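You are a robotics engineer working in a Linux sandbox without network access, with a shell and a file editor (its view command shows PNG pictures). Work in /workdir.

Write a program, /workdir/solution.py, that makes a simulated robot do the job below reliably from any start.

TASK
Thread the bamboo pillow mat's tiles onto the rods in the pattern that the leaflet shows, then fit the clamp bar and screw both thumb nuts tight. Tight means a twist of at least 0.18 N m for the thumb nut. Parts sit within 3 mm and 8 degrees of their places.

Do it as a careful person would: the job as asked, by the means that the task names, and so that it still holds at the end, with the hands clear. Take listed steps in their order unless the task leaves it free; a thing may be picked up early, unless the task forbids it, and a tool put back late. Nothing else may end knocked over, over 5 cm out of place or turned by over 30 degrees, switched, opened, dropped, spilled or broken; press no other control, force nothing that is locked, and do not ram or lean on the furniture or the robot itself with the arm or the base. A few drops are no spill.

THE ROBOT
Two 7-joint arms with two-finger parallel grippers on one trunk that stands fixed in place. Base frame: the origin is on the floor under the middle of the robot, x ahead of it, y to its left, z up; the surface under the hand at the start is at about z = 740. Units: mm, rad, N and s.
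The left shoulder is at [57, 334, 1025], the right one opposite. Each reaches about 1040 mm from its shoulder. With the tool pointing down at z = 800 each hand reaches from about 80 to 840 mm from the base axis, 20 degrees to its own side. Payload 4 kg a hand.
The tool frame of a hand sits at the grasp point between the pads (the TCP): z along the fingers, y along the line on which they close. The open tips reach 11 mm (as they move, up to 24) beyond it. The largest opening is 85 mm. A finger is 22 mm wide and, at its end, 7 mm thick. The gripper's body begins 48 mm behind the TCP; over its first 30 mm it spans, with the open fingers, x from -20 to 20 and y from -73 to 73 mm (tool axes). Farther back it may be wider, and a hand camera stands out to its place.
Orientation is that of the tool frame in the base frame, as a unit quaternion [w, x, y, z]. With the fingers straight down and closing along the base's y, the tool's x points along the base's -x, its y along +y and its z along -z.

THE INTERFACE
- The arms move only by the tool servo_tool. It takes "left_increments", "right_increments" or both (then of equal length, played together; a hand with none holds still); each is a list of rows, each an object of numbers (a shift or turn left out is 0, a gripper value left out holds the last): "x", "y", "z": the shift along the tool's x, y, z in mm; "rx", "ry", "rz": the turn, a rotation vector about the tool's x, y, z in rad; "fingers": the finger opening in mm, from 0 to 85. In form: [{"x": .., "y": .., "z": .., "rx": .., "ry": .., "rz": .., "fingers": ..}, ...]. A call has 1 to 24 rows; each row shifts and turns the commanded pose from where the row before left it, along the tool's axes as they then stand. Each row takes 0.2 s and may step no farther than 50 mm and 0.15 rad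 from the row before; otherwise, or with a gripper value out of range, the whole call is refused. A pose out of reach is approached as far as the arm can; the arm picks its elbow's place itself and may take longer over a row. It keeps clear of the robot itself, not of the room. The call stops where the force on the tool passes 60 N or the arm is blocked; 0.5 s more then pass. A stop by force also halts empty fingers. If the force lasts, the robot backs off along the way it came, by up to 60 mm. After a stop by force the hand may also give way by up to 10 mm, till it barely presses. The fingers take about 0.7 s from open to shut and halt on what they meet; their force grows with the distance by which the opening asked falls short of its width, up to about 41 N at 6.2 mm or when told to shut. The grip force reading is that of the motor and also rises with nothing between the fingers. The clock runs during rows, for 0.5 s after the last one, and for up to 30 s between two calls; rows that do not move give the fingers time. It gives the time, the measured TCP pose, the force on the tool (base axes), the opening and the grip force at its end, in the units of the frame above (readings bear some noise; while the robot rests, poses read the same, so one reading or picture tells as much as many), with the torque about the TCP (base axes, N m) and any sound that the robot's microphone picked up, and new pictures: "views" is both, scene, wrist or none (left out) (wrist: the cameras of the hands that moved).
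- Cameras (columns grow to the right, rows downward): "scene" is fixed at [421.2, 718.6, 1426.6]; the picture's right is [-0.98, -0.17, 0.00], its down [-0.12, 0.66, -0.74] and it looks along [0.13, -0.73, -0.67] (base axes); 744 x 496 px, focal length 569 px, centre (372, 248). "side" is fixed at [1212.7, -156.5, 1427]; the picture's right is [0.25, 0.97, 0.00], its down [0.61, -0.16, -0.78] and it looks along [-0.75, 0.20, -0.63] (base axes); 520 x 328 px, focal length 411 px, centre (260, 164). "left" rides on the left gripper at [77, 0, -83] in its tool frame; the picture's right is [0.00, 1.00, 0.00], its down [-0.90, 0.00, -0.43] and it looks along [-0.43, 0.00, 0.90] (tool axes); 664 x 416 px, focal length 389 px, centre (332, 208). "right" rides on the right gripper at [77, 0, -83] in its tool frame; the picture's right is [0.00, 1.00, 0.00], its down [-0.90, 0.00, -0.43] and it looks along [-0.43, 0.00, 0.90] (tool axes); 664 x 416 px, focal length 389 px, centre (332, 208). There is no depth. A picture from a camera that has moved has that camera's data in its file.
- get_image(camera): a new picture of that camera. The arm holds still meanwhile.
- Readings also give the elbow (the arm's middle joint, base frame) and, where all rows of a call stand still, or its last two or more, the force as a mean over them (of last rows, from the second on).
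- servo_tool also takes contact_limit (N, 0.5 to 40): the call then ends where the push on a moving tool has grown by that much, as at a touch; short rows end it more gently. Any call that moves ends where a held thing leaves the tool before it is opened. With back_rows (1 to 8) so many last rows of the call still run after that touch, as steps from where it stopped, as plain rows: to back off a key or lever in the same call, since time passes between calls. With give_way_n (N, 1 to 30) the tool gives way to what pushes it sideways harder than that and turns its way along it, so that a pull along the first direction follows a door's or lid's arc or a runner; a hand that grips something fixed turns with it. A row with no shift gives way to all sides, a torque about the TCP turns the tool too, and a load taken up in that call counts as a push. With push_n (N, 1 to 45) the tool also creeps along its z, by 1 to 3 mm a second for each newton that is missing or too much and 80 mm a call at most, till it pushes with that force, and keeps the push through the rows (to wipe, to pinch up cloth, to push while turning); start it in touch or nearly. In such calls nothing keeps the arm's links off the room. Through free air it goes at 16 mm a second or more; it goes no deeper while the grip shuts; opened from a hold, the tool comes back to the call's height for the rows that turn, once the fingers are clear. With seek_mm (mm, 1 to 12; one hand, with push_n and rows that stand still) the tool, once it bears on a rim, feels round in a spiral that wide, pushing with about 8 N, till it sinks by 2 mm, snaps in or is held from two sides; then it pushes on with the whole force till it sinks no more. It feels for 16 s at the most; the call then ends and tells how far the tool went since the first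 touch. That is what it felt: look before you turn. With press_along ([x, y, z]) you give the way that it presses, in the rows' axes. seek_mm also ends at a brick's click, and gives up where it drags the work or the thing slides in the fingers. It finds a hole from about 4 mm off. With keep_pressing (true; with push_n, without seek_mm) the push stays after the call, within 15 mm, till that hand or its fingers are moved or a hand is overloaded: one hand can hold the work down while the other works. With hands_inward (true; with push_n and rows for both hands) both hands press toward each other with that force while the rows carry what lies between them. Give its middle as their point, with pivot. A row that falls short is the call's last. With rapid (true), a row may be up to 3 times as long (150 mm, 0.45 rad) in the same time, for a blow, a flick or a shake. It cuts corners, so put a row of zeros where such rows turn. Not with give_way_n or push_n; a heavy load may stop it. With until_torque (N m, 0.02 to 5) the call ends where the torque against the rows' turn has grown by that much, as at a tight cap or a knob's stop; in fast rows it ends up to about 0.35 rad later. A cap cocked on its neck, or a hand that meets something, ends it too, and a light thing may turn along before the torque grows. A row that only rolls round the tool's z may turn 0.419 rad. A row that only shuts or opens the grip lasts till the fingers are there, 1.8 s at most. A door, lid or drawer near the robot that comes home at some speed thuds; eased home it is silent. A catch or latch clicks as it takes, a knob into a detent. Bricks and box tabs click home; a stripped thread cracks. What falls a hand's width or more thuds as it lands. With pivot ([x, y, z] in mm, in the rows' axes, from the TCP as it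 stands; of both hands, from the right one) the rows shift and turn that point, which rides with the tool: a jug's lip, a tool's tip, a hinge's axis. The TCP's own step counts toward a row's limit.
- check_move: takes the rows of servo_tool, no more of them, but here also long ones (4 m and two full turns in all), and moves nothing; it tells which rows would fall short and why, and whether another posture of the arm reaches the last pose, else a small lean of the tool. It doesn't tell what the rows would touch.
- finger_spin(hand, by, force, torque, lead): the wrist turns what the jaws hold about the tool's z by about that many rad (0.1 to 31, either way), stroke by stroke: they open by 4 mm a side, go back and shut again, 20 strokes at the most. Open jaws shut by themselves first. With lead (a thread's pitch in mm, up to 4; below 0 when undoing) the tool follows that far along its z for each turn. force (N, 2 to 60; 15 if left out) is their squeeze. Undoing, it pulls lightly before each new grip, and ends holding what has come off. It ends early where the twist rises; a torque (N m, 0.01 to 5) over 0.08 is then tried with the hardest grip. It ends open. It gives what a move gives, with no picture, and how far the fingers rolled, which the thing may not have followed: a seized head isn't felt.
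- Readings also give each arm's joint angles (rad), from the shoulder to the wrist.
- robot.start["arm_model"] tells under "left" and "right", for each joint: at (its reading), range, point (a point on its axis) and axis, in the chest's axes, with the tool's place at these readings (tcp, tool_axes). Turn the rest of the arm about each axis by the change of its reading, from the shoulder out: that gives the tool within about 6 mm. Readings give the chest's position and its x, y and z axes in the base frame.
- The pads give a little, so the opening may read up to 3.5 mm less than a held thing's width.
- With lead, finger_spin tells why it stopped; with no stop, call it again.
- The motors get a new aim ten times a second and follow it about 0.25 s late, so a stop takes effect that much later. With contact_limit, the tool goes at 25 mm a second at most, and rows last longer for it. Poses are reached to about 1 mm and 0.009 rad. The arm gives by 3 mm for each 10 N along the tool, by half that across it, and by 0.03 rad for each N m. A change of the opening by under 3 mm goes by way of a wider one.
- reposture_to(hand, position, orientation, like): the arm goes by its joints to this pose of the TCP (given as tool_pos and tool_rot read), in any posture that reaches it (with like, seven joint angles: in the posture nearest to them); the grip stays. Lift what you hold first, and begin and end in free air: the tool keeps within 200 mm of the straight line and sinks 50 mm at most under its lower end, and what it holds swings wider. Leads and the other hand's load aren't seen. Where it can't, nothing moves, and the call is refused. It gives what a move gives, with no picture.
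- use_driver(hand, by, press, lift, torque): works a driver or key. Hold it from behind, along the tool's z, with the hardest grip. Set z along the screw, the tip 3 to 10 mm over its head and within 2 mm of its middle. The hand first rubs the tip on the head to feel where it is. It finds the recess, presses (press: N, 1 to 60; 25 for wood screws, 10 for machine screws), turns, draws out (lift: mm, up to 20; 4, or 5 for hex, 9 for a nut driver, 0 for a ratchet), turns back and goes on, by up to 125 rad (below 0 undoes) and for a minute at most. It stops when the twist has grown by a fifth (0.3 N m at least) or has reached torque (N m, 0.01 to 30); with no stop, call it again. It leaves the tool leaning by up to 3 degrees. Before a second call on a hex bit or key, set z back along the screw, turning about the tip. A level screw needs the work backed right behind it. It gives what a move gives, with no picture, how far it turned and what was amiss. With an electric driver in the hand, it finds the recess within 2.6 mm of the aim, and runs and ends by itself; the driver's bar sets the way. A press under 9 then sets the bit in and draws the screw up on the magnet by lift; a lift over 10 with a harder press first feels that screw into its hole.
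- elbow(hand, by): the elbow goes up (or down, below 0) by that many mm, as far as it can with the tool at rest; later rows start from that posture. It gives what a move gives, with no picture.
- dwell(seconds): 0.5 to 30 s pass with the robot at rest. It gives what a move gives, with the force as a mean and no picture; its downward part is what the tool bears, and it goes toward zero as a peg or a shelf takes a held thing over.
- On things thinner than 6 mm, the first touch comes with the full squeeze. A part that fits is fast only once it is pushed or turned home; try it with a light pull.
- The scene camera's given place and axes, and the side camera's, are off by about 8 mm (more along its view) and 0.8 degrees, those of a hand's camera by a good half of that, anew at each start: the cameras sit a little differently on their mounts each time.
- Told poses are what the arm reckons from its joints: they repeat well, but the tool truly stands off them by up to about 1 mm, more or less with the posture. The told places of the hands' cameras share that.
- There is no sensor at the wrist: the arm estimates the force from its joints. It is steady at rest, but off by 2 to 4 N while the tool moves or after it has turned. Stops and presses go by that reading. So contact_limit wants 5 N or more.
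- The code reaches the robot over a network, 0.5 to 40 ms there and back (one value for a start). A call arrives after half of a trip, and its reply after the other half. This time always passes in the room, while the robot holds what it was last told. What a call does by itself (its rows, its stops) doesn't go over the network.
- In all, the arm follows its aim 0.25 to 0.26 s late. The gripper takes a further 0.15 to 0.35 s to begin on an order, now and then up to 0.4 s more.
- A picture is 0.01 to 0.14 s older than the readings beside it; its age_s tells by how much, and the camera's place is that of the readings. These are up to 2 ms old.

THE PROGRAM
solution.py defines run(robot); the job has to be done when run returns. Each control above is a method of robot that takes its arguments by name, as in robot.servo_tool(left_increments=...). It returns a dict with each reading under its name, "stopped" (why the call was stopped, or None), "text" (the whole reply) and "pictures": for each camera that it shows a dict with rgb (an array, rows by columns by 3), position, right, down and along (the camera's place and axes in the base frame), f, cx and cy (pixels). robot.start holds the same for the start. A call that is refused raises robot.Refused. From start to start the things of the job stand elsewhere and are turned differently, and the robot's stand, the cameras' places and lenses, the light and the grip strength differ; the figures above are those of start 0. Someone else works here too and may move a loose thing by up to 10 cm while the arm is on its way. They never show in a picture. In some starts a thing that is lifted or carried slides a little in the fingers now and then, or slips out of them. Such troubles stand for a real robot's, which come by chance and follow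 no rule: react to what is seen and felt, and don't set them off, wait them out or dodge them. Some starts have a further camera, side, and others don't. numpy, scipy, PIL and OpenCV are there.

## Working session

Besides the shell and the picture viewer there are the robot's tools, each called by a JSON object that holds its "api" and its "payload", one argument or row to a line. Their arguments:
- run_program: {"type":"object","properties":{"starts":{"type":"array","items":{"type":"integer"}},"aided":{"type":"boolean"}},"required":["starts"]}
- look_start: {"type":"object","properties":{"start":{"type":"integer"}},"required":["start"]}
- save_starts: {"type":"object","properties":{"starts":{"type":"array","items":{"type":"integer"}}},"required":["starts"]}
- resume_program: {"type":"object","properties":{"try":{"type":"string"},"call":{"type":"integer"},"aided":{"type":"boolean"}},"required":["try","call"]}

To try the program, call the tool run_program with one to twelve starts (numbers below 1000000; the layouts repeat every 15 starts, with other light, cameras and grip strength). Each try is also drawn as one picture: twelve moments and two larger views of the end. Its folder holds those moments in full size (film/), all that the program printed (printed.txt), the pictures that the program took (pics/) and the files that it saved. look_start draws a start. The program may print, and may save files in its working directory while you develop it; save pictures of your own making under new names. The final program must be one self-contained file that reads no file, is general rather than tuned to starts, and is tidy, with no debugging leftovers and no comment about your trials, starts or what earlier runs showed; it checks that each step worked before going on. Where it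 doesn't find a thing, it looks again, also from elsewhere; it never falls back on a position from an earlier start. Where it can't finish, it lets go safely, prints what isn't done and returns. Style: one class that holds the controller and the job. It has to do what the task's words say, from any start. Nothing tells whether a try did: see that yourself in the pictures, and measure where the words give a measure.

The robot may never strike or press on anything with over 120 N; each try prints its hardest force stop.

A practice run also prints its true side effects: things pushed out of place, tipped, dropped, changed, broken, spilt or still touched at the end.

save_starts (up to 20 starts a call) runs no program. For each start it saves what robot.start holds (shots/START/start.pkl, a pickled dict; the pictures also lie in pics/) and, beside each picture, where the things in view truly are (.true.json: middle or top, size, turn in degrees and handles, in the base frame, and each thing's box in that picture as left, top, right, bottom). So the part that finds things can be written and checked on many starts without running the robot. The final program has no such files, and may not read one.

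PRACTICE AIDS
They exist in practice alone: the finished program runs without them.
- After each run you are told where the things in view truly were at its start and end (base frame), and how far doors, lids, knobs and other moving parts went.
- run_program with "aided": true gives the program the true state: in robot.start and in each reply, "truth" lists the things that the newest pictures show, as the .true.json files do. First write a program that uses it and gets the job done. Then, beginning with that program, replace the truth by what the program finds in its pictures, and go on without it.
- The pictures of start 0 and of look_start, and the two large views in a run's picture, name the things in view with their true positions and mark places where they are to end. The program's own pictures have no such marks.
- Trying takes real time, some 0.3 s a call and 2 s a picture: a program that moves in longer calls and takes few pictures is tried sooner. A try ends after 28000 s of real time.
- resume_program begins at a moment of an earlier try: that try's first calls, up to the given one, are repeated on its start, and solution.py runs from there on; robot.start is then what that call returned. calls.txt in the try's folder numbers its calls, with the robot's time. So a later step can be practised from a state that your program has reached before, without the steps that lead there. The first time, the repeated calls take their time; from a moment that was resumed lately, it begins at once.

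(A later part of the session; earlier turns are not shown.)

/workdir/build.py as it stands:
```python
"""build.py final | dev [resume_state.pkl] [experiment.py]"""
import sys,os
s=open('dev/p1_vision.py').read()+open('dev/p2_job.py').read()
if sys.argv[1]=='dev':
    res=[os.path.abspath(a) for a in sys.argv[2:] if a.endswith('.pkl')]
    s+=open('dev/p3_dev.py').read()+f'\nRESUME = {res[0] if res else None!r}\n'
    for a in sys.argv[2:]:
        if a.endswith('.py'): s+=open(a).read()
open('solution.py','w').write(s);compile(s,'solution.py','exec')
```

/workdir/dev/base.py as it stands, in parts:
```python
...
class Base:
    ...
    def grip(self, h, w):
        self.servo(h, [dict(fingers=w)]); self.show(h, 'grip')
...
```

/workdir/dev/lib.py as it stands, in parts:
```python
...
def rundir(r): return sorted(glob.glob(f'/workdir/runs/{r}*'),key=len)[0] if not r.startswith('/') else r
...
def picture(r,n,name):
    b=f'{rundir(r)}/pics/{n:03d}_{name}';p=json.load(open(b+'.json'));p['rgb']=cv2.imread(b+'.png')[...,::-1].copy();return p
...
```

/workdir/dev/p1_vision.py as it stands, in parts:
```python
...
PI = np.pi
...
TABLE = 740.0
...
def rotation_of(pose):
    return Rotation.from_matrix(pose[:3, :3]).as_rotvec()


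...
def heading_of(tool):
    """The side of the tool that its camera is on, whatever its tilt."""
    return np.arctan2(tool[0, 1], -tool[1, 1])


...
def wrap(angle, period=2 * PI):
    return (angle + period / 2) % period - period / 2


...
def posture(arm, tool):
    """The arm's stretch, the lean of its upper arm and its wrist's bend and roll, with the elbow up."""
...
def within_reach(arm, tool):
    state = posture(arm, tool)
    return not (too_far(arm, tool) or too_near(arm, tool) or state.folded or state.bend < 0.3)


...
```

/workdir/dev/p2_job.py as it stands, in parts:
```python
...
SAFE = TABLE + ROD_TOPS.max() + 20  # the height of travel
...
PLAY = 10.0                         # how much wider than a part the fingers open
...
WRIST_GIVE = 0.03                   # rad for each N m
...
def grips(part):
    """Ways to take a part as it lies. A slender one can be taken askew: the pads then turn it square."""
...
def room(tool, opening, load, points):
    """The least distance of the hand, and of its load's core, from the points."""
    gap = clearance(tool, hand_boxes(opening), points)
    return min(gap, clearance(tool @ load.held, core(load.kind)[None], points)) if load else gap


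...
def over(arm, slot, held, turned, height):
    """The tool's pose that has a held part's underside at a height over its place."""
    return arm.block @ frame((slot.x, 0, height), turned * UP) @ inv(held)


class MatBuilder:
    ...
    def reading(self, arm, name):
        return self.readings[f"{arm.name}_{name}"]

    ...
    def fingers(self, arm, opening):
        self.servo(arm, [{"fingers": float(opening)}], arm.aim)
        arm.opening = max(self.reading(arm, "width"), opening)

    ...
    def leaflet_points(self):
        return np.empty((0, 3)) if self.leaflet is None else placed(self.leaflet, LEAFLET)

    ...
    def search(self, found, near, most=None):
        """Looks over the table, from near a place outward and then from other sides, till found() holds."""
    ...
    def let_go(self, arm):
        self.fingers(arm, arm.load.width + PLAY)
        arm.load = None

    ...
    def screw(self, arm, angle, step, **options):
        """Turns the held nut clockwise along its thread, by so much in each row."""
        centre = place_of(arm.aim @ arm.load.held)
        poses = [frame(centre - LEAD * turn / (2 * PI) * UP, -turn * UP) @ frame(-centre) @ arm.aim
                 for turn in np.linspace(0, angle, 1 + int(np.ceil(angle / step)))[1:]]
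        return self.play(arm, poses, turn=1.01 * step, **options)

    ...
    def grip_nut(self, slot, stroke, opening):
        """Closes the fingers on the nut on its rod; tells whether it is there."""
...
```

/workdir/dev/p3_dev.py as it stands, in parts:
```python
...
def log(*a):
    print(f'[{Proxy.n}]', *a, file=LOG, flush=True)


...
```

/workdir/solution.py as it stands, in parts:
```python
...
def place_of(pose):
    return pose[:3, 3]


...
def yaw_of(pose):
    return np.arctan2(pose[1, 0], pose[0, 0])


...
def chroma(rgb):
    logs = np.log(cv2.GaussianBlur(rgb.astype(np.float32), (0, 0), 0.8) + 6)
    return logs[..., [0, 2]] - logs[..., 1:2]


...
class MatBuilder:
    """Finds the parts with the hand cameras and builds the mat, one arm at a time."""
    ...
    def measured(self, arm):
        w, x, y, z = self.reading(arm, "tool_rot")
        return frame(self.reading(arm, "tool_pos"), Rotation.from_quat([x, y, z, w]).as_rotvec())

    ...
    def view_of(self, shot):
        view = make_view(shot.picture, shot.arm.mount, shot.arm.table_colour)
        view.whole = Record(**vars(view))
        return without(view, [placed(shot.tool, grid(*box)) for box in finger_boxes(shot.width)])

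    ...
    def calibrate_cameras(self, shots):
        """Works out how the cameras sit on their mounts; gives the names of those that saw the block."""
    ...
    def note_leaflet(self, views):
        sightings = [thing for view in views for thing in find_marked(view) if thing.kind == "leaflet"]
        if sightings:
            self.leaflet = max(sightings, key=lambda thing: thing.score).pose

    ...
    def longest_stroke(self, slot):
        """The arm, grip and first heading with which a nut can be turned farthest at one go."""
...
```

View /workdir/v/a.png

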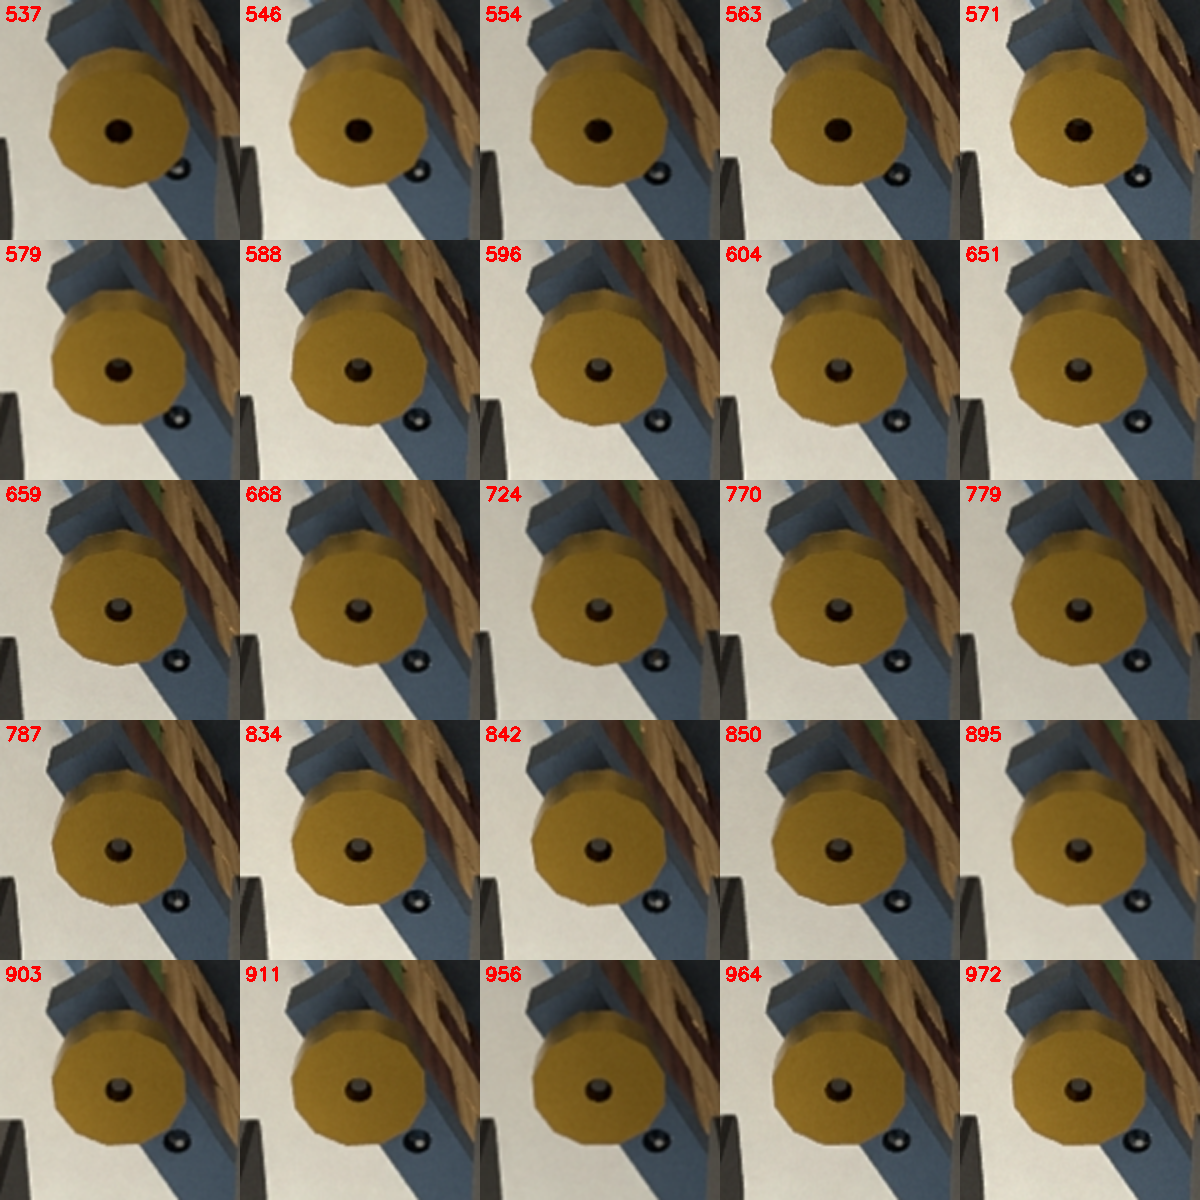

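```bash
cd /workdir && sed -n 120,260p dev/p3_dev.py; sed -n 860,935p solution.py; sed -n 1076,1112p solution.py; sed -n 1160,1222p solution.py
```

```text
        ok = super().feel(arm, poses, *a, **k)
        if not ok:
            log('   touch', show(arm.aim), 'goal', show(poses[-1]), 'F', self.reading(arm, 'contact_force'), 'w', self.reading(arm, 'width'))
        return ok

    def install(self, slot):
        if not slot.done:
            pickle.dump(self.state(), open(f'state{Proxy.n}.pkl', 'wb'))
            VERBOSE[0] = False
            log('== install', show(slot), 't', self.readings['t'], 'real', round(time.time() - T0))
            super().install(slot)

    def survey(self):
        if self.block is None:
            super().survey()
            log('block', show(self.block), 'leaflet', show(self.leaflet))
            log('parts', len(self.parts), *[f'{p.kind}{show(p.pose)}{p.score:.1f}' for p in sorted(self.parts, key=lambda p: p.kind)])


def traced(name):
    def wrapped(self, *a, **k):
        t = time.process_time()
        out = getattr(MatBuilder, name)(self, *a, **k)
        t = time.process_time() - t
        if name not in QUIET or not out or QUIET[name]:
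            log(' ', name, *([] if name in ('pick', 'plan') else map(show, a)), '->', show(out), f'cpu {t:.0f}' if t > 3 else '')
        return out
    return wrapped


QUIET = dict(pick=0, seated=0, line_up=0, go=0)
for _name in ('plan', 'pick', 'seated', 'line_up', 'set_down', 'search', 'find_block', 'go', 'fasten', 'tighten', 'release_twist', 'unwind', 'drag', 'strays', 'longest_stroke'):
    if hasattr(MatBuilder, _name):
        setattr(Dev, _name, traced(_name))


def run(robot):
    global T0
    T0 = time.time()
    try:
        if RESUME:
            job = Dev.__new__(Dev)
            job.robot, job.readings = Proxy(robot), robot.start
            vars(job).update(pickle.load(open(RESUME, 'rb')))
            Proxy.n = int(RESUME.split('state')[-1][:-4])
        else:
            job = Dev(Proxy(robot))
        globals().get('experiment', Dev.run)(job)
        log('END', [s.name for s in job.slots if not s.done], 't', job.readings['t'], 'real', round(time.time() - T0))
    except Exception:
        log(traceback.format_exc())
        print('CRASH')
    pickle.dump(SHOTS, open('shots.pkl', 'wb'))
class MatBuilder:
    """Finds the parts with the hand cameras and builds the mat, one arm at a time."""

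    def __init__(self, robot):
        self.robot = robot
        self.readings = robot.start
        self.arms = [self.make_arm("left", 1), self.make_arm("right", -1)]
        self.active = None
        self.slots = make_slots()
        self.block = self.leaflet = None
        self.parts = []
        self.area = None          # the stretch of the table over which the job's things lay at first
        self.last_seen = None     # where the part that is being fetched last was
        self.askew = []           # the half tiles that could not be turned into line
        self.leads = [38.0, 0.0]  # how far behind a part a drag begins, in turn

    def make_arm(self, name, side):
        start = self.robot.start
        joints = start["arm_model"][name]["point"]
        shoulder = np.append(joints[0][:2], joints[1][2]) @ np.array(start["chest axes"]) + start["chest position"]
        arm = Record(name=name, side=side, shoulder=shoulder, mount=np.eye(4), table_colour=None, block=None,
                     opening=85.0, load=None, parked=False)
        arm.aim = self.measured(arm)
        return arm

    # ------------------------------------------------------------ moving

    def reading(self, arm, name):
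        return self.readings[f"{arm.name}_{name}"]

    def measured(self, arm):
        w, x, y, z = self.reading(arm, "tool_rot")
        return frame(self.reading(arm, "tool_pos"), Rotation.from_quat([x, y, z, w]).as_rotvec())

    def servo(self, arm, rows, aim, **options):
        """Plays rows and tells if the hand got to the aim; the next rows count from where it is."""
        try:
            self.readings = self.robot.servo_tool(**{f"{arm.name}_increments": rows}, **options)
        except self.robot.Refused as refusal:
            self.readings = {**self.robot.dwell(seconds=0.5), "stopped": str(refusal)}
        pose = self.measured(arm)
        turn = rotation_of(pose @ inv(aim))
        arrived = not self.readings["stopped"] and apart(pose, aim) < 7 and norm(turn) < 0.03
        arm.aim = shifted(pose, 0, -0.7 * turn) if arrived else pose
        return arrived

    def play(self, arm, poses, step=48.0, turn=0.145, opening=None, **options):
        """Moves through the poses; tells whether the hand got to the last."""
        poses = list(poses)
        while poses:
            path = [arm.aim]
            while poses and len(path) < 24:
                steps = between(path[-1], poses[0], step, turn)
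                if len(path) + len(steps) <= 24:
                    poses.pop(0)
                path += steps[:24 - len(path)]
            rows = [as_row(inv(a) @ b) for a, b in zip(path, path[1:])] + [{}]
            if opening is not None:
                rows[0]["fingers"] = arm.opening = float(opening)
                opening = None
            if not self.servo(arm, rows, path[-1], **options):
                return False
        return True

    def feel(self, arm, poses, step=5.0, limit=8):
        """Moves slowly and stops at a touch."""
        return self.play(arm, poses, step, contact_limit=limit)

    def fingers(self, arm, opening):
        self.servo(arm, [{"fingers": float(opening)}], arm.aim)
        arm.opening = max(self.reading(arm, "width"), opening)

    def holding(self, arm):
        """Whether the hand still has its load; a load that is gone is forgotten."""
        if arm.load:
            self.last_seen = place_of(arm.aim)
    def nearer_arm(self, point):
        return min(self.arms, key=lambda arm: norm(arm.shoulder[:2] - point[:2]) - 80 * (arm is self.active))

    def fit_block(self, view, guess, spread, reaches):
        """The block's pose, true at the height of the rods' tips, if the view bears it out."""
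        boxes = [bounds(slot.kind) + (slot.x, 0, slot.z) for slot in self.slots if slot.done]
        found = fit(view, block_model(placed(inv(guess), place_of(view.pose)), boxes), guess, spread, reaches)
        if found.score < 0.6 or len(found.matches.points) < 30:
            return None
        return standing(placed(found.pose, ROD_TOPS.min() * UP), yaw_of(found.pose))

    def set_block(self, pose):
        self.block = standing(place_of(pose), yaw_of(pose))
        for arm in self.arms:
            arm.block = self.block

    def calibrate_cameras(self, shots):
        """Works out how the cameras sit on their mounts; gives the names of those that saw the block."""
        for arm in self.arms:
            arm.mount = np.eye(4)
        marks = [thing for shot in shots for thing in find_marked(self.view_of(shot)) if thing.kind == "block"]
        if not marks:
            return []
        block = max(marks[-4:], key=lambda thing: thing.score).pose
        for least in (0.5, 0.6):
            cameras = [int(shot.arm is self.arms[1]) for shot in shots]
            block, mounts, scores = calibrate([self.view_of(shot) for shot in shots], cameras, block)
            shots = [shot for shot, score in zip(shots, scores) if score > least]
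            if not shots:
                return []
        self.set_block(block)
        for arm, mount in zip(self.arms, mounts):
            arm.mount = mount
        return [shot.arm.name for shot in shots]

    def note_leaflet(self, views):
        sightings = [thing for view in views for thing in find_marked(view) if thing.kind == "leaflet"]
                      key=lambda spot: norm(spot - place))

    def survey(self):
        """Finds the block, the leaflet and the parts, and calibrates both hand cameras."""
        shots = []
        for swing, aside in ((0.5, 210), (1.6, 60), (-1.2, 380)):
            for arm, x in product(self.arms, (400, 620, 830)):
                shots.append(self.shoot_at(arm, np.array([x, aside * arm.side]), swing))
            shots = [shot for shot in shots if shot]
            for arm in self.arms:
                colours = [chroma(shot.picture["rgb"][:250:2, ::2]) for shot in shots if shot.arm is arm]
                arm.table_colour = np.median(np.reshape(colours, (-1, 2)), 0)
            if self.calibrate_cameras(shots):
                break
        else:
            raise RuntimeError("the block with the rods is nowhere to be seen")
        self.note_leaflet(map(self.view_of, shots))
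        seen = []
        for swings in ((0.3, 1.7, 3.1, 4.5), (1.0, 2.4, -0.5, -1.1)):
            for arm, swing in product(self.arms[::-1], swings):
                if seen.count(arm.name) < 3:
                    shots.append(self.shoot_at(arm, place_of(self.block), swing, 340))
            shots = [shot for shot in shots if shot]
            seen = self.calibrate_cameras(shots)
        views = [self.view_of(shot) for shot in shots]
        self.note_leaflet(views)
        for view in views:
            self.note(view)
        self.search(lambda: self.leaflet is not None and not self.missing(), place_of(self.block))
        points = np.r_[self.loose_points(), placed(self.block, grid(*BLOCK))][:, :2]
        self.area = np.array([points.min(0), points.max(0)])

    def measure_load(self, arm, view):
        """Finds how the part sits in the fingers, also if it has slid."""
        tool = self.measured(arm)
        found = find_held(view.whole, arm.load.kind, tool, arm.load.held)
        if found.score > 0.4:
            arm.load.held = inv(tool) @ found.pose
        return found.score > 0.4

    def measure_block(self, arm, view):
        """Finds the block as this arm's camera has it in its present posture."""
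        if arm.load:
            view = without(view, [placed(self.measured(arm) @ arm.load.held, body(arm.load.kind))])
        pose = self.fit_block(view, arm.block, (1.2, 1.5, 0.7, 0.004, 0.002, 0.01), (6, 4, 3, 2, 2))
        if pose is not None:
            arm.block = self.block = pose
        return pose is not None

    def find_block(self, arm):
        """Looks for the block from other sides, at its place and wherever its red mark shows."""
        for view in self.mat_views(arm):
            if self.measure_block(arm, view):
                return
            for guess in [thing.pose for thing in find_marked(view) if thing.kind == "block"] + [self.block]:
                pose = self.fit_block(view, guess, (10, 10, 0.5, 0.001, 0.001, 0.05), (12, 8, 5, 3, 2, 2))
                if pose is not None:
                    self.set_block(pose)
                    return
        raise RuntimeError("the block with the rods is no longer to be seen")

    # ------------------------------------------------------------ planning
```

```bash
cd /workdir && sed -n 1037,1075p solution.py; cat dev/lib.py | head -50; cat runs/026_start216/pics/537_left.json; sed -n '/^def grips/,/^def /p' solution.py; cp solution.py bak/solution_final_026.py; md5sum solution.py runs/026_start216/solution.py; cat dev/tw.py; ls runs/026_start216/pics | head -50 | grep json | tr '\n' ' '
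```

```text
    def shoot(self, arm):
        picture = self.robot.get_image(camera=arm.name)["pictures"][arm.name]
        return Record(arm=arm, picture=picture, tool=self.measured(arm), width=self.reading(arm, "width"))

    def view_of(self, shot):
        view = make_view(shot.picture, shot.arm.mount, shot.arm.table_colour)
        view.whole = Record(**vars(view))
        return without(view, [placed(shot.tool, grid(*box)) for box in finger_boxes(shot.width)])

    def look(self, arm):
        return self.view_of(self.shoot(arm))

    def shoot_at(self, arm, target, swing=0.0, distance=400):
        """A picture of a place on the table, from the arm's side of it or swung round from there."""
        target = np.append(target[:2], TABLE)
        back = unit((arm.shoulder - target) * [1, 1, 0])
        straight = pointing_down(target, np.arctan2(back[1], back[0]) + arm.side * swing)
        for lean, extra in product((0, 0.15, -0.15, 0.3, -0.3, 0.45, -0.45, 0.6), (0, 50)):
            sight = CAMERA + (distance + extra) * unit(np.array([-0.33, 0, 1]))
            tool = shifted(straight, 0, lean * np.cross(UP, back)) @ frame(-sight)
            if (within_reach(arm, tool) and headroom(tool, arm.opening, arm.load) >= 0
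                    and room(tool, arm.opening, arm.load, self.leaflet_points()) > 25):
                opening = None if arm.load or arm.opening < 1 else 0
                return self.shoot(arm) if self.travel(arm, tool, opening) else None
        return None

    def mat_views(self, arm):
        """Views of the mat: from both its sides near where the hand is, then from farther off."""
        start = column(arm, arm.aim, arm.opening, arm.load)[-1]
        sides = sorted((1, -1), key=lambda side: side * arm.block[:3, 1] @ (place_of(start) - arm.shoulder))
        for side in sides:
            tool = in_range(arm, shifted(start, side * 120 * arm.block[:3, 1]))
            if room(tool, arm.opening, arm.load, self.leaflet_points()) > 20 and self.travel(arm, tool):
                yield self.look(arm)
        for swing, side in product((0.5, 1.9, -1.4), sides):
            shot = self.shoot_at(arm, placed(self.block, 80 * side * Y), swing, 420)
            if shot:
                yield self.view_of(shot)

import pickle,json,glob,sys,time
exec(open('/workdir/dev/p1_vision.py').read()+open('/workdir/dev/p2_job.py').read())
np.set_printoptions(suppress=True,precision=1,linewidth=170)
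def rundir(r): return sorted(glob.glob(f'/workdir/runs/{r}*'),key=len)[0] if not r.startswith('/') else r
def shots(r):
    S=pickle.load(open(rundir(r)+'/shots.pkl','rb'))
    N=sorted(int(f.split('/')[-1].split('_')[0]) for h in('left','right') for f in glob.glob(rundir(r)+f'/pics/*_{h}.png'))
    for e,k in zip(S[::-1],N[::-1]): e['k']=k
    return S
def picture(r,n,name):
    b=f'{rundir(r)}/pics/{n:03d}_{name}';p=json.load(open(b+'.json'));p['rgb']=cv2.imread(b+'.png')[...,::-1].copy();return p
def job_of(e):
    j=MatBuilder.__new__(MatBuilder);vars(j).update(pickle.loads(e['state']))
    arm=[a for a in j.arms if a.name==e['name']][0];q=Rotation.from_matrix(e['tool'][:3,:3]).as_quat()
    j.readings={arm.name+'_tool_pos':place_of(e['tool']),arm.name+'_tool_rot':q[[3,0,1,2]],arm.name+'_width':e['width']}
    return j,arm
def shot_of(r,e,arm): return Record(arm=arm,picture=picture(r,e['k'],e['name']),tool=e['tool'],width=e['width'])
def draw(v,fits=(),bodies=(),zoom=1,gamma=.75):
    im=(255*(v.rgb/255)**gamma*(0.7+0.3*v.clear[...,None])).astype(np.uint8);im=np.ascontiguousarray(cv2.resize(im,None,fx=zoom,fy=zoom,interpolation=cv2.INTER_CUBIC))
    for ff in fits:
        er=misfit(v,ff.matches,ff.pose,ff.pose)[0]
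        for p,r,w in zip(project(v,placed(ff.pose,ff.matches.points)),er,ff.matches.weights):
            cv2.circle(im,tuple((((p+.5)*zoom-.5)*16).astype(int)),12,(0,255,0) if abs(r)<.9 and w>.2 else (255,0,0),-1,shift=4)
    for b in bodies: cv2.polylines(im,[(((silhouette(v,b)+.5)*zoom-.5)*16).astype(np.int32)],True,(255,0,255),shift=4)
    return im
def sheet(ims,cols,name='a'):
    ims=list(ims)
    while len(ims)%cols: ims.append(ims[0]*0)
    cv2.imwrite(f'/workdir/v/{name}.png',np.vstack([np.hstack(ims[i:i+cols]) for i in range(0,len(ims),cols)])[...,::-1])
def top_view(j,extra=()):
    im=np.full((1000,1300,3),235,np.uint8);P=lambda p:np.c_[650-p[:,1],1150-p[:,0]].astype(np.int32)
    for p in P(j.leaflet_points()): cv2.circle(im,tuple(map(int,p)),1,(0,0,0),-1)
    cv2.fillConvexPoly(im,cv2.convexHull(P(placed(j.block,grid(*BLOCK)))),(80,100,200))
    col=dict(light=(220,190,100),dark=(120,70,40),green=(50,160,50),bar=(60,60,255),nut=(230,200,0))
    for q in j.parts: cv2.fillConvexPoly(im,cv2.convexHull(P(placed(q.pose,body(q.kind)))),col[q.kind])
    for a in j.arms: cv2.circle(im,tuple(map(int,P(a.shoulder[None])[0])),715,(200,0,0),1)
    return im
def state(R,n):
    j=MatBuilder.__new__(MatBuilder);vars(j).update(pickle.load(open(f'{rundir(R)}/state{n}.pkl','rb')));return j
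{"position": [600.6, 183.9, 1027.2], "right": [0.7389, 0.6738, -0.0016], "down": [0.6088, -0.6665, 0.4303], "along": [0.2888, -0.319, -0.9026], "f": 388.7, "cx": 332.0, "cy": 208.0, "age_s": 0.023}def grips(part):
    """Ways to take a part as it lies. A slender one can be taken askew: the pads then turn it square."""
    shape, corners = PARTS[part.kind], placed(part.pose, grid(*bounds(part.kind)))
    height = np.ptp(corners[:, 2]) - shape.hub * (part.pose[2, 2] < -0.9)
    depth = 14 if height > 20 else 5.5 if part.kind == "bar" and not upright(part.pose) else 10
    across = [(np.arctan2(axis[0], -axis[1]), width) for axis, width in zip(part.pose[:3, :3].T, shape.size)
              if abs(axis[2]) < 0.3]
    if part.kind == "nut" and abs(part.pose[2, 2]) > 0.9:
        sides = [(*across[0], turn, 0) for turn in np.arange(12) * PI / 12]
    else:
        length = max(width for _, width in across)
        sides = [(heading, width, skew, skew) for (heading, width), skew in product(across, SKEWS)
                 if width < 60 and (skew == 0 or length > 3 * width)]
    for (heading, width, turn, skew), back, tilt in product(sides, (0, PI), TILTS):
        corner = 0.0 if height > 20 else -6 * np.clip(tilt / 0.3, -1, 1)
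        level = max(height - depth, 2.5 + (11 - abs(corner)) * abs(np.sin(tilt)))
        anchor = np.append(corners[:, :2].mean(0), corners[:, 2].min() + level)
        square, tool = (pointing_down(anchor, heading + back + extra, tilt) @ frame((-corner, 0, -fingertip(width)))
                        for extra in (0, turn))
        yield Record(part=part, tool=tool, tilt=tilt, skew=skew, width=width, held=inv(square) @ part.pose,
                     opening=width + 48 * abs(skew) + PLAY)


def same_grip(a, b):
3bc520705922777e005f9ab3b4c0b6c2  solution.py
3bc520705922777e005f9ab3b4c0b6c2  runs/026_start216/solution.py
import sys,re,glob
for d in sorted(glob.glob(f'/workdir/runs/{sys.argv[1]}*')):
    print('##',d.split('/')[-1]);cur=[]
    for l in open(d+'/log.txt'):
        if ' NUT ' in l: cur=[]
        m=re.search(r'\. (\d+) \[\] <\S+ \S+ (\S+) y(\S+)>.*Tz (\S+) w (\S+) g (\S+)',l)
        if m: cur.append(f'{float(m[4]):.2f}'[:].replace('0.','.')+'/'+m[5][1:] if float(m[5])<30 else f'open{float(m[4]):.2f}'); g=m[6]
        if 'release_twist' in l: cur.append('=>'+l.split()[-1])
        if ' tighten ' in l: print('  ',' '.join(cur[1:]))
000_left.json 000_right.json 000_scene.json 000_side.json 007_left.json 009_left.json 011_left.json 015_right.json 017_right.json 020_right.json 022_right.json 025_right.json 027_right.json 030_right.json 035_left.json 038_left.json 040_left.json 043_left.json 048_left.json 053_left.json 060_left.json 061_left.json 067_left.json 072_left.json 078_left.json 
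```

{"api": "save_starts", "payload": {
  "starts": [216]
}}

```text
shots/216: start.pkl, pics/000_scene.true.json, pics/000_right.true.json, pics/000_left.true.json, pics/000_side.true.json
```

```bash
cd /workdir && sed -n '/^def make_view/,/^def /p' solution.py | head -24; grep -n "^CAMERA" solution.py; cat > dev/mkstate.py <<'E'
"""mkstate.py RUN START CALL : the job's state at the end of a final-build try, from its pictures"""
exec(open('/workdir/dev/lib.py').read())
R,s,call=sys.argv[1],int(sys.argv[2]),int(sys.argv[3])
d=rundir(f'{R}_start{s}')
start=pickle.load(open(f'/workdir/shots/{s}/start.pkl','rb'))
j=MatBuilder(Record(start=start))
def campose(p):
    T=np.eye(4);T[:3,:3]=np.array([p['right'],p['down'],p['along']]).T;T[:3,3]=p['position'];return T
rel={a.name:inv(campose(start['pictures'][a.name]))@j.measured(a) for a in j.arms}
fs=sorted(((int(f.split('/')[-1].split('_')[0]),f.split('_')[-1][:-4]) for h in('left','right') for f in glob.glob(d+f'/pics/*_{h}.png')))[2:]
def shot(n,name):
    p=picture(d,n,name);return Record(arm=[a for a in j.arms if a.name==name][0],picture=p,tool=campose(p)@rel[name],width=0.)
S=[shot(*f) for f in fs[:12]]
for arm in j.arms:
    arm.table_colour=np.median(np.reshape([chroma(q.picture["rgb"][:250:2, ::2]) for q in S if q.arm is arm],(-1,2)),0)
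print(j.calibrate_cameras(S),j.calibrate_cameras(S));j.note_leaflet([j.view_of(q) for q in S])
print(place_of(j.block),np.degrees(yaw_of(j.block)),place_of(j.leaflet),[place_of(a.mount) for a in j.arms])
for sl in j.slots: sl.done=True
j.area=np.array([[400,-300],[800,300.]])
for act in j.arms:
    j.active=act
    for sl in j.slots[-2:]:
        k=j.longest_stroke(sl);print(act.name,sl.name,k.arm.name,k.grip.tilt,round(k.angle,2),round(k.turned,2))
j.active=None
for a in j.arms: a.parked=True
pickle.dump({k:v for k,v in vars(j).items() if k not in('robot','readings')},open(f'{d}/state{call}.pkl','wb'))
E
python3 dev/mkstate.py 026 216 956; grep -n "^TILTS\|^class Record\|Record =\|as Record" solution.py; sed -n 956,1000p solution.py
```

```text
def make_view(picture, mount, table_colour):
    """A picture with its camera's true pose, its colour masks and what is clear to see."""
    rgb = picture["rgb"].astype(np.float32)
    relative = chroma(rgb) - table_colour
    hue, saturation = np.degrees(np.arctan2(relative[..., 1], relative[..., 0])), norm(relative, axis=2)
    masks = {name: (hue >= low) & (hue < high) & (saturation > least)
             for name, (low, high, least) in COLOURS.items()}
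    return Record(pose=told_camera(picture) @ mount, f=picture["f"], rgb=rgb, masks=masks,
                  centre=np.array([picture["cx"], picture["cy"]]) - 0.5, clear=np.ones(hue.shape, bool))


def project(view, points):
694:CAMERA = np.array([77.0, 0, -83])
['left', 'left', 'right', 'right', 'right', 'right', 'right', 'left', 'left'] ['left', 'left', 'right', 'right', 'right', 'right', 'right', 'left', 'left']
[726.6 104.8 740. ] 162.9274537953764 [878.4  65.9 740. ] [array([  2.7,   3.6, -11. ]), array([-3.8,  0.9, -9.6])]
left the thumb nut by the red mark left 0.5 1.57 -0.79
left the other thumb nut left 0.2 5.24 -5.24
right the thumb nut by the red mark left 0.5 1.57 -0.79
right the other thumb nut left 0.2 5.24 -5.24
8:from types import SimpleNamespace as Record
692:TILTS = (0, 0.2, -0.2, 0.35, -0.35, 0.5, -0.55, 0.65, 0.8, 0.95)
    def travel(self, arm, goal, opening=None):
        """Goes up, across and down to a pose, the other arm out of the way; tells if it got there."""
        for other in self.arms:
            if other is not arm and not other.parked:
                self.park(other)
        self.active, arm.parked = arm, False
        return self.go(arm, goal, opening)

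    def go(self, arm, goal, opening=None):
        loaded = self.holding(arm)
        for attempt in range(3):
            angles = self.reading(arm, "joint angles")
            if attempt == 2 or not 0 < angles[1] < 1.75 or angles[5] < 0:
                self.unwind(arm)
            rise = column(arm, arm.aim, arm.opening, arm.load)
            fall = column(arm, goal, arm.opening if opening is None else opening, arm.load)[::-1]
            way = self.crossing(arm, rise[-1], fall[0]) + fall[:1]
            if opening is None:
                arrived = self.play(arm, rise + way)
            else:
                arrived = self.play(arm, rise[1:]) and self.play(arm, way, opening=opening)
            if arrived:
                return self.feel(arm, fall[1:], 45, limit=10)
            if loaded and not self.holding(arm):
                break
        return False

    def unwind(self, arm):
        """Takes an arm that has twisted itself up to a plain posture with the elbow up."""
        top = column(arm, arm.aim, arm.opening, arm.load)[-1]
        self.play(arm, [top, in_range(arm, shifted(top, 80 * UP + min(600 - top[0, 3], 0) * X))])
        for position in ([490, 280 * arm.side, 1060], [*arm.aim[:2, 3], 1100], [400, 450 * arm.side, 1150]):
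            try:
                self.readings = self.robot.reposture_to(hand=arm.name, position=list(map(float, position)),
                                                        orientation=[0, 0, 1, 0], like=ELBOW_UP)
            except self.robot.Refused:
                continue
            arm.aim = self.measured(arm)
            return

    def park(self, arm):
        arm.parked = self.go(arm, pointing_down((410, 540 * arm.side, 1040), PI + 0.9 * arm.side))

    # ------------------------------------------------------------ what stands in the way
```

```bash
cd /workdir && cat > dev/e20.py <<'E'


def experiment(job):
    slot = job.slots[-1]
    for arm in job.arms:
        arm.aim = job.measured(arm)
    own = job.longest_stroke(slot)
    strokes = [own, own]
    board = job.leaflet_points()
    for arm in job.arms:
        grip = next(g for g in grips(Record(kind="nut", pose=np.eye(4))) if abs(wrap(heading_of(g.tool))) < 0.1 and g.tilt == 0)
        ok = [t for t in np.arange(0, -2 * PI, -PI / 6) if all(
            within_reach(arm, over(arm, slot, grip.held, t - d, h)) and abs(posture(arm, over(arm, slot, grip.held, t - d, h)).roll) < 2.6
            and room(over(arm, slot, grip.held, t - d, h), grip.opening, None, board) > 18
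            for d in (0, .4, .8) for h in (slot.z, SAFE - TABLE))]
        log('upright', arm.name, np.round(ok, 2))
        strokes += [Record(arm=arm, grip=grip, turned=t, angle=0.8) for t in ok[:1] + ok[len(ok) // 2:][:1]]
    for k, stroke in enumerate(strokes):
        arm = stroke.arm
        log('## stroke', arm.name, stroke.grip.tilt, stroke.turned)
        if not job.grip_nut(slot, stroke, 0):
            log('no grip')
            continue
        slack = job.twist(arm)
        out = []
        for i in range(30 if k == 0 else 12):
            job.screw(arm, 0.05, 0.05)
            out.append(f"{job.twist(arm) - slack:.2f}/{job.reading(arm, 'width'):.1f}")
        log('slack', round(slack, 2), 'g', job.reading(arm, 'grip_force'), 'F', job.reading(arm, 'contact_force'), ' '.join(out))
        twist, pose = job.twist(arm), job.measured(arm)
        job.fingers(arm, arm.load.width + PLAY)
        log('release: torque', round(twist - job.twist(arm), 3), 'spring', round(rotation_of(pose @ inv(job.measured(arm)))[2] / WRIST_GIVE, 3))
        job.let_go(arm)
    job.grip_nut(slot, own, 0)
    job.let_go(own.arm)
E
python3 build.py dev runs/026_start216/state956.pkl dev/e20.py; head -3 runs/026_start216/calls.txt; tail -2 runs/026_start216/calls.txt
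```

```text
1 3.0 s servo_tool
2 8.3 s servo_tool
3 13.7 s servo_tool
955 1699.3 s servo_tool
956 1700.3 s servo_tool
```

{"api": "resume_program", "payload": {
  "try": "026_start216",
  "call": 956
}}

```text
start 216: the program ran to its end; ended at 1816 s after 101 calls; force stops 0; side effects: none; picture: runs/028_start216/film.png
truly, at the start (base frame, mm): threading block middle [726.0, 104.0, 820.0], turned 163.0 degrees; bamboo tile middle [584.0, -177.0, 755.0], turned -137.0 degrees; bamboo tile middle [596.0, 3.0, 755.0], turned 10.0 degrees; bamboo tile middle [832.0, 297.0, 755.0], turned 34.0 degrees; half tile middle [608.0, -93.0, 755.0], turned -67.0 degrees; bamboo tile middle [680.0, 230.0, 755.0], turned 142.0 degrees; bamboo tile middle [761.0, 251.0, 755.0], turned -171.0 degrees; bamboo tile middle [702.0, -140.0, 755.0], turned -7.0 degrees; half tile middle [563.0, 388.0, 755.0], turned 25.0 degrees; bamboo tile middle [460.0, 309.0, 755.0], turned 99.0 degrees; bamboo tile middle [795.0, -74.0, 755.0], turned 90.0 degrees; bamboo tile middle [706.0, -2.0, 755.0], turned 175.0 degrees; half tile middle [498.0, -103.0, 755.0], turned -8.0 degrees; bamboo tile middle [531.0, -46.0, 755.0], turned -3.0 degrees; bamboo tile middle [723.0, -82.0, 755.0], turned -71.0 degrees; bamboo tile middle [497.0, 222.0, 755.0], turned -158.0 degrees
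truly, at the end (base frame, mm): threading block middle [727.0, 105.0, 820.0], turned 162.0 degrees; bamboo tile middle [714.0, 109.0, 861.0], turned 162.0 degrees; bamboo tile middle [714.0, 109.0, 801.0], turned -16.0 degrees; bamboo tile middle [790.0, 86.0, 831.0], turned -17.0 degrees; half tile middle [802.0, 81.0, 861.0], turned -18.0 degrees; bamboo tile middle [740.0, 101.0, 771.0], turned 162.0 degrees; bamboo tile middle [765.0, 93.0, 801.0], turned 162.0 degrees; bamboo tile middle [765.0, 93.0, 861.0], turned -18.0 degrees; half tile middle [801.0, 81.0, 801.0], turned -21.0 degrees; bamboo tile middle [690.0, 117.0, 771.0], turned 162.0 degrees; bamboo tile middle [666.0, 125.0, 861.0], turned -18.0 degrees; bamboo tile middle [789.0, 85.0, 771.0], turned 162.0 degrees; half tile middle [652.0, 129.0, 831.0], turned -18.0 degrees; bamboo tile middle [665.0, 124.0, 801.0], turned -17.0 degrees; bamboo tile middle [690.0, 117.0, 831.0], turned -18.0 degrees; bamboo tile middle [740.0, 102.0, 831.0], turned 162.0 degrees
```

```bash
cd /workdir && cp bak/solution_final_026.py solution.py && md5sum solution.py && cat runs/028_start216/log.txt | cut -c1-500; ls runs/028_start216/pics | tail -14 | tr '\n' ' '; ls -la --time-style=full-iso runs | tail -4
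```

```text
3bc520705922777e005f9ab3b4c0b6c2  solution.py
[956]   longest_stroke nut:the other thumb nut -> {arm=L grip={part={kind=nut pose=<0.0 0.0 0.0 y0.0>} tool=<-0.7 0.0 28.7 y-0.0> tilt=0.20 skew=0 width=26.20 opening=36.20} turned=-5.24 angle=5.24 worth=4.71} 
[956] upright left [ 0.  -0.5 -1.1 -1.6 -2.1 -2.6 -3.1 -5.8]
[956] upright right []
[956] ## stroke left 0.2 -5.235987755982988
[959]   block True 0.96 57 moved [-3.  -0.6  0. ] <729.6 104.5 740.0 y162.3>
[959]   NUT [ 78.5   0.5 152. ] 0.87 real 9
[991] slack 0.2 g 19.7 F [-3.8, -0.3, 0.2] 0.08/26.1 0.07/26.5 -0.00/26.9 -0.03/26.9 -0.13/26.9 -0.00/26.9 -0.11/26.9 -0.14/26.9 -0.14/26.5 -0.13/26.5 -0.13/26.1 -0.20/25.7 -0.06/25.4 0.18/25.4 0.19/25.7 0.24/26.1 0.22/26.1 0.11/26.5 0.01/26.9 0.02/26.9 0.03/26.9 0.04/26.9 -0.07/26.9 -0.08/26.9 0.01/26.5 -0.11/26.5 -0.21/26.1 -0.25/25.7 -0.07/25.4 0.13/25.0
[992] release: torque 0.205 spring 0.0
[993] ## stroke left 0.2 -5.235987755982988
[996]   block True 0.97 59 moved [ 0.2 -0.2  0. ] <729.5 104.8 740.0 y162.1>
[996]   NUT [ 78.5   0.6 152.1] 0.93 real 126
[1010] slack -0.03 g 19.7 F [-4.6, -2.8, 2.2] 0.10/26.1 0.04/26.5 -0.05/26.5 0.02/26.9 0.10/26.9 0.06/26.9 0.05/26.9 -0.01/26.9 -0.05/26.9 -0.01/26.5 -0.07/26.1 -0.06/25.7
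[1011] release: torque -0.044 spring 0.044
[1012] ## stroke left 0 0.0
[1015]   block True 0.77 113 moved [1.1 1.3 0. ] <728.0 103.9 740.0 y162.3>
[1015]   NUT [ 78.2  -0.8 152.3] 0.97 real 180
[1029] slack 0.03 g 19.7 F [-0.6, 0.5, 0.7] 0.08/26.9 -0.03/26.9 -0.03/26.9 -0.01/26.9 -0.11/26.5 -0.03/26.1 -0.12/25.7 -0.16/25.4 0.16/25.0 0.29/25.4 0.26/25.7 0.20/26.1
[1030] release: torque 0.26 spring 0.148
[1031] ## stroke left 0 -2.0943951023931953
[1034]   block True 0.92 38 moved [ 2.1 -0.9  0. ] <726.3 105.4 740.0 y162.1>
[1034]   NUT [ 76.7  -0.4 151.4] 0.89 real 224
[1048] slack -0.03 g 19.8 F [-5.8, -0.8, 1.3] 0.20/26.1 0.16/26.5 0.11/26.5 0.15/26.9 0.04/26.9 0.13/26.9 0.03/26.9 -0.02/26.9 -0.02/26.9 0.00/26.5 -0.06/26.5 -0.04/26.1
[1049] release: torque -0.08 spring -0.0
[1054]   block True 0.98 57 moved [-2.  -0.3  0. ] <728.3 105.1 740.0 y162.1>
[1054]   NUT [ 77.2   0.6 152.3] 0.96 real 279
[1057] END [] t 1815.8 real 287
1023_left.json 1023_left.png 1060_left.json 1060_left.png 1080_left.json 1080_left.png 1099_left.json 1099_left.png 1119_left.json 1119_left.png drwxr-xr-x   4 agent agent 4096 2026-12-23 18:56:10.949659236 +0000 026_start221
drwxr-xr-x   4 agent agent 4096 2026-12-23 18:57:26.421662844 +0000 026_start222
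drwxr-xr-x   4 agent agent 4096 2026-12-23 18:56:44.137660823 +0000 026_start223
drwxr-xr-x   4 agent agent 4096 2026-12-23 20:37:49.457950783 +0000 028_start216
```

```bash
cd /workdir && python3 - <<'E'
import glob,re,numpy as np
out=[]
for d in sorted(glob.glob('runs/01[5-9]*')+glob.glob('runs/02[0-3]*')):
    try: L=open(d+'/log.txt').read().splitlines()
    except: continue
    g=[float(m[2]) for l in L for m in [re.search(r'\. 2 \[\] .* w (2[4-6]\.\d) g (\S+)',l)] if m]
    r=[float(l.split()[-1]) for l in L if 'release_twist' in l and '->' in l and 'cpu' not in l]
    if g and r: out.append((np.median(g),d[5:],r))
for g,d,r in sorted(out): print(round(g,1),d,r)
E
python3 - <<'E'
import cv2,numpy as np
ims=[]
for f in ['026_start216/pics/972','028_start216/pics/1023','028_start216/pics/1060','028_start216/pics/1119']:
    im=cv2.imread(f'/workdir/runs/{f}_left.png')
    h=cv2.cvtColor(im,cv2.COLOR_BGR2HSV)
    m=((h[...,0]>17)&(h[...,0]<32)&(h[...,1]>150)).astype(np.uint8)
    k,lab,st,cen=cv2.connectedComponentsWithStats(m)
    i=min((i for i in range(1,k) if st[i,4]>1000),key=lambda i:abs(cen[i]-[332,250]).sum())
    crop=cv2.resize(cv2.getRectSubPix(im,(100,100),tuple(map(float,cen[i]))),(320,320),interpolation=cv2.INTER_CUBIC)
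    cv2.putText(crop,f.split('/')[-1],(5,20),0,.6,(0,0,255),2);ims.append(crop)
cv2.imwrite('/workdir/v/a.png',np.hstack(ims))
E
```

```text
19.8 020_start32 [0.3, 0.3, 0.24, 0.32, 0.32]
20.7 018_start108 [0.29, 0.16, 0.34]
20.8 019_start93 [0.27, 0.27, 0.28, 0.27, 0.28]
20.9 020_start44 [0.33, 0.27, 0.3, 0.29]
21.8 015_start5 [0.35, 0.14, 0.13, 0.3]
22.8 023_start53 [0.3, 0.29, 0.24, 0.21, 0.31, 0.33]
22.8 020_start35 [0.26, 0.21, 0.3, 0.25, 0.43, 0.31, 0.3]
24.9 023_start66 [0.35, 0.31, 0.15, 0.31, 0.27]
26.8 015_start9 [0.4, 0.27]
28.8 020_start30 [0.4, 0.31, 0.31, 0.38]
29.8 020_start38 [0.47, 0.37, 0.39, 0.37]
30.8 019_start109 [0.53, 0.1, 0.28, 0.37]
30.8 023_start58 [0.23, 0.36, 0.29, 0.46, 0.48]
31.8 023_start64 [0.36, 0.61, 0.28, 0.36]
31.9 018_start106 [0.54, 0.3]
31.9 018_start122 [0.4, 0.13, 0.35]
32.8 019_start115 [0.39, 0.3, 0.41]
32.8 019_start118 [0.61, 0.48, 0.4]
32.8 023_start60 [0.36, 0.36, 0.27, 0.28, 0.09, 0.14, 0.49]
32.8 019_start117 [0.17, 0.2, 0.41, 0.3, 0.41]
32.9 023_start54 [0.21, 0.17, 0.29, 0.3, 0.44, 0.13, 0.34]
32.9 023_start63 [0.37, 0.51, 0.49, 0.44]
33.7 015_start8 [0.33, 0.56]
33.7 023_start62 [0.62, 0.54, 0.19, 0.51, 0.46]
33.8 020_start31 [0.52, 0.29, 0.49, 0.36]
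34.8 020_start39 [0.42, 0.35, 0.41, 0.35]
34.8 020_start48 [0.45, 0.39, 0.19, 0.44, 0.49]
35.8 023_start67 [0.33, 0.61, 0.49, 0.44]
36.9 019_start112 [0.57, 0.57, 0.29]
37.8 020_start51 [0.58, 0.17, 0.54, 0.22, 0.47, 0.38]
37.8 023_start57 [0.19, 0.31, 0.26, 0.57, 0.45, 0.17, 0.61]
38.7 018_start111 [0.26, 0.28, 0.33]
39.8 020_start42 [0.1, 0.36, 0.58, 0.52, 0.13, 0.54]
40.8 019_start116 [0.6, 0.6, 0.15, 0.18, 0.16, 0.41]
40.9 015_start0 [0.49, 0.43]
41.8 019_start119 [0.42, 0.22, 0.31, 0.4]
42.8 023_start59 [0.58, 0.23, 0.49, 0.61, 0.23, 0.19, 0.58]
43.8 020_start41 [0.26, 0.34, 0.32, 0.43, 0.36]
43.9 023_start56 [0.46, 0.54, 0.38, 0.66]
```

View /workdir/v/a.png

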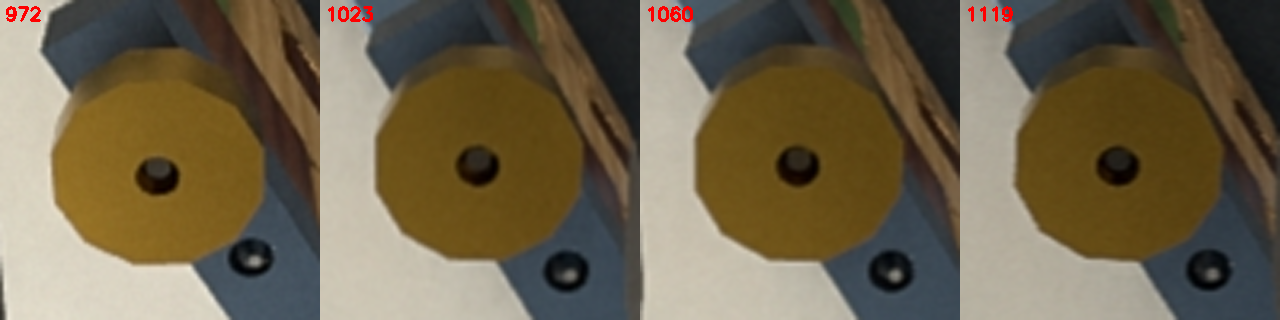

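```bash
cd /workdir && grep -l finger_spin dev/*.py bak/*.py 2>/dev/null | head; grep -h "finger_spin" runs/*/calls.txt | wc -l; cat > dev/e21.py <<'E'


def experiment(job):
    slot, arm = job.slots[-1], job.arms[0]
    for a in job.arms:
        a.aim = job.measured(a)
    grip = next(g for g in grips(Record(kind="nut", pose=np.eye(4))) if abs(wrap(heading_of(g.tool))) < 0.1 and g.tilt == 0)
    stroke = Record(arm=arm, grip=grip, turned=-0.5, angle=0.8)
    for torque in (0.18, 0.25, 0.4, None):
        if not job.grip_nut(slot, stroke, 0):
            log('no grip')
            continue
        if torque is None or time.time() - T0 > 400:
            job.let_go(arm)
            break
        job.readings = job.robot.finger_spin(hand=arm.name, by=1.0, force=60, torque=torque, lead=0.8)
        log('SPIN', torque, job.readings['text'].replace('\n', ' | ')[:900])
        arm.aim, arm.load, arm.opening = job.measured(arm), None, job.reading(arm, 'width')
        job.fingers(arm, grip.opening)
E
python3 build.py dev runs/026_start216/state956.pkl dev/e21.py
```

```text
dev/e1.py
2
```

{"api": "resume_program", "payload": {
  "try": "026_start216",
  "call": 956
}}

```text
start 216: the program ran to its end; ended at 1763 s after 27 calls; force stops 0; side effects: none; picture: runs/029_start216/film.png
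truly, at the start (base frame, mm): threading block middle [726.0, 104.0, 820.0], turned 163.0 degrees; bamboo tile middle [584.0, -177.0, 755.0], turned -137.0 degrees; bamboo tile middle [596.0, 3.0, 755.0], turned 10.0 degrees; bamboo tile middle [832.0, 297.0, 755.0], turned 34.0 degrees; half tile middle [608.0, -93.0, 755.0], turned -67.0 degrees; bamboo tile middle [680.0, 230.0, 755.0], turned 142.0 degrees; bamboo tile middle [761.0, 251.0, 755.0], turned -171.0 degrees; bamboo tile middle [702.0, -140.0, 755.0], turned -7.0 degrees; half tile middle [563.0, 388.0, 755.0], turned 25.0 degrees; bamboo tile middle [460.0, 309.0, 755.0], turned 99.0 degrees; bamboo tile middle [795.0, -74.0, 755.0], turned 90.0 degrees; bamboo tile middle [706.0, -2.0, 755.0], turned 175.0 degrees; half tile middle [498.0, -103.0, 755.0], turned -8.0 degrees; bamboo tile middle [531.0, -46.0, 755.0], turned -3.0 degrees; bamboo tile middle [723.0, -82.0, 755.0], turned -71.0 degrees; bamboo tile middle [497.0, 222.0, 755.0], turned -158.0 degrees
truly, at the end (base frame, mm): threading block middle [727.0, 105.0, 820.0], turned 162.0 degrees; bamboo tile middle [714.0, 109.0, 861.0], turned 162.0 degrees; bamboo tile middle [714.0, 109.0, 801.0], turned -16.0 degrees; bamboo tile middle [790.0, 86.0, 831.0], turned -17.0 degrees; half tile middle [802.0, 81.0, 861.0], turned -18.0 degrees; bamboo tile middle [740.0, 101.0, 771.0], turned 162.0 degrees; bamboo tile middle [765.0, 93.0, 801.0], turned 162.0 degrees; bamboo tile middle [764.0, 93.0, 861.0], turned -18.0 degrees; half tile middle [801.0, 81.0, 801.0], turned -21.0 degrees; bamboo tile middle [690.0, 117.0, 771.0], turned 162.0 degrees; bamboo tile middle [666.0, 125.0, 861.0], turned -18.0 degrees; bamboo tile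 middle [789.0, 85.0, 771.0], turned 162.0 degrees; half tile middle [652.0, 129.0, 831.0], turned -18.0 degrees; bamboo tile middle [664.0, 124.0, 801.0], turned -17.0 degrees; bamboo tile middle [690.0, 117.0, 831.0], turned -18.0 degrees; bamboo tile middle [739.0, 102.0, 831.0], turned 162.0 degrees
```

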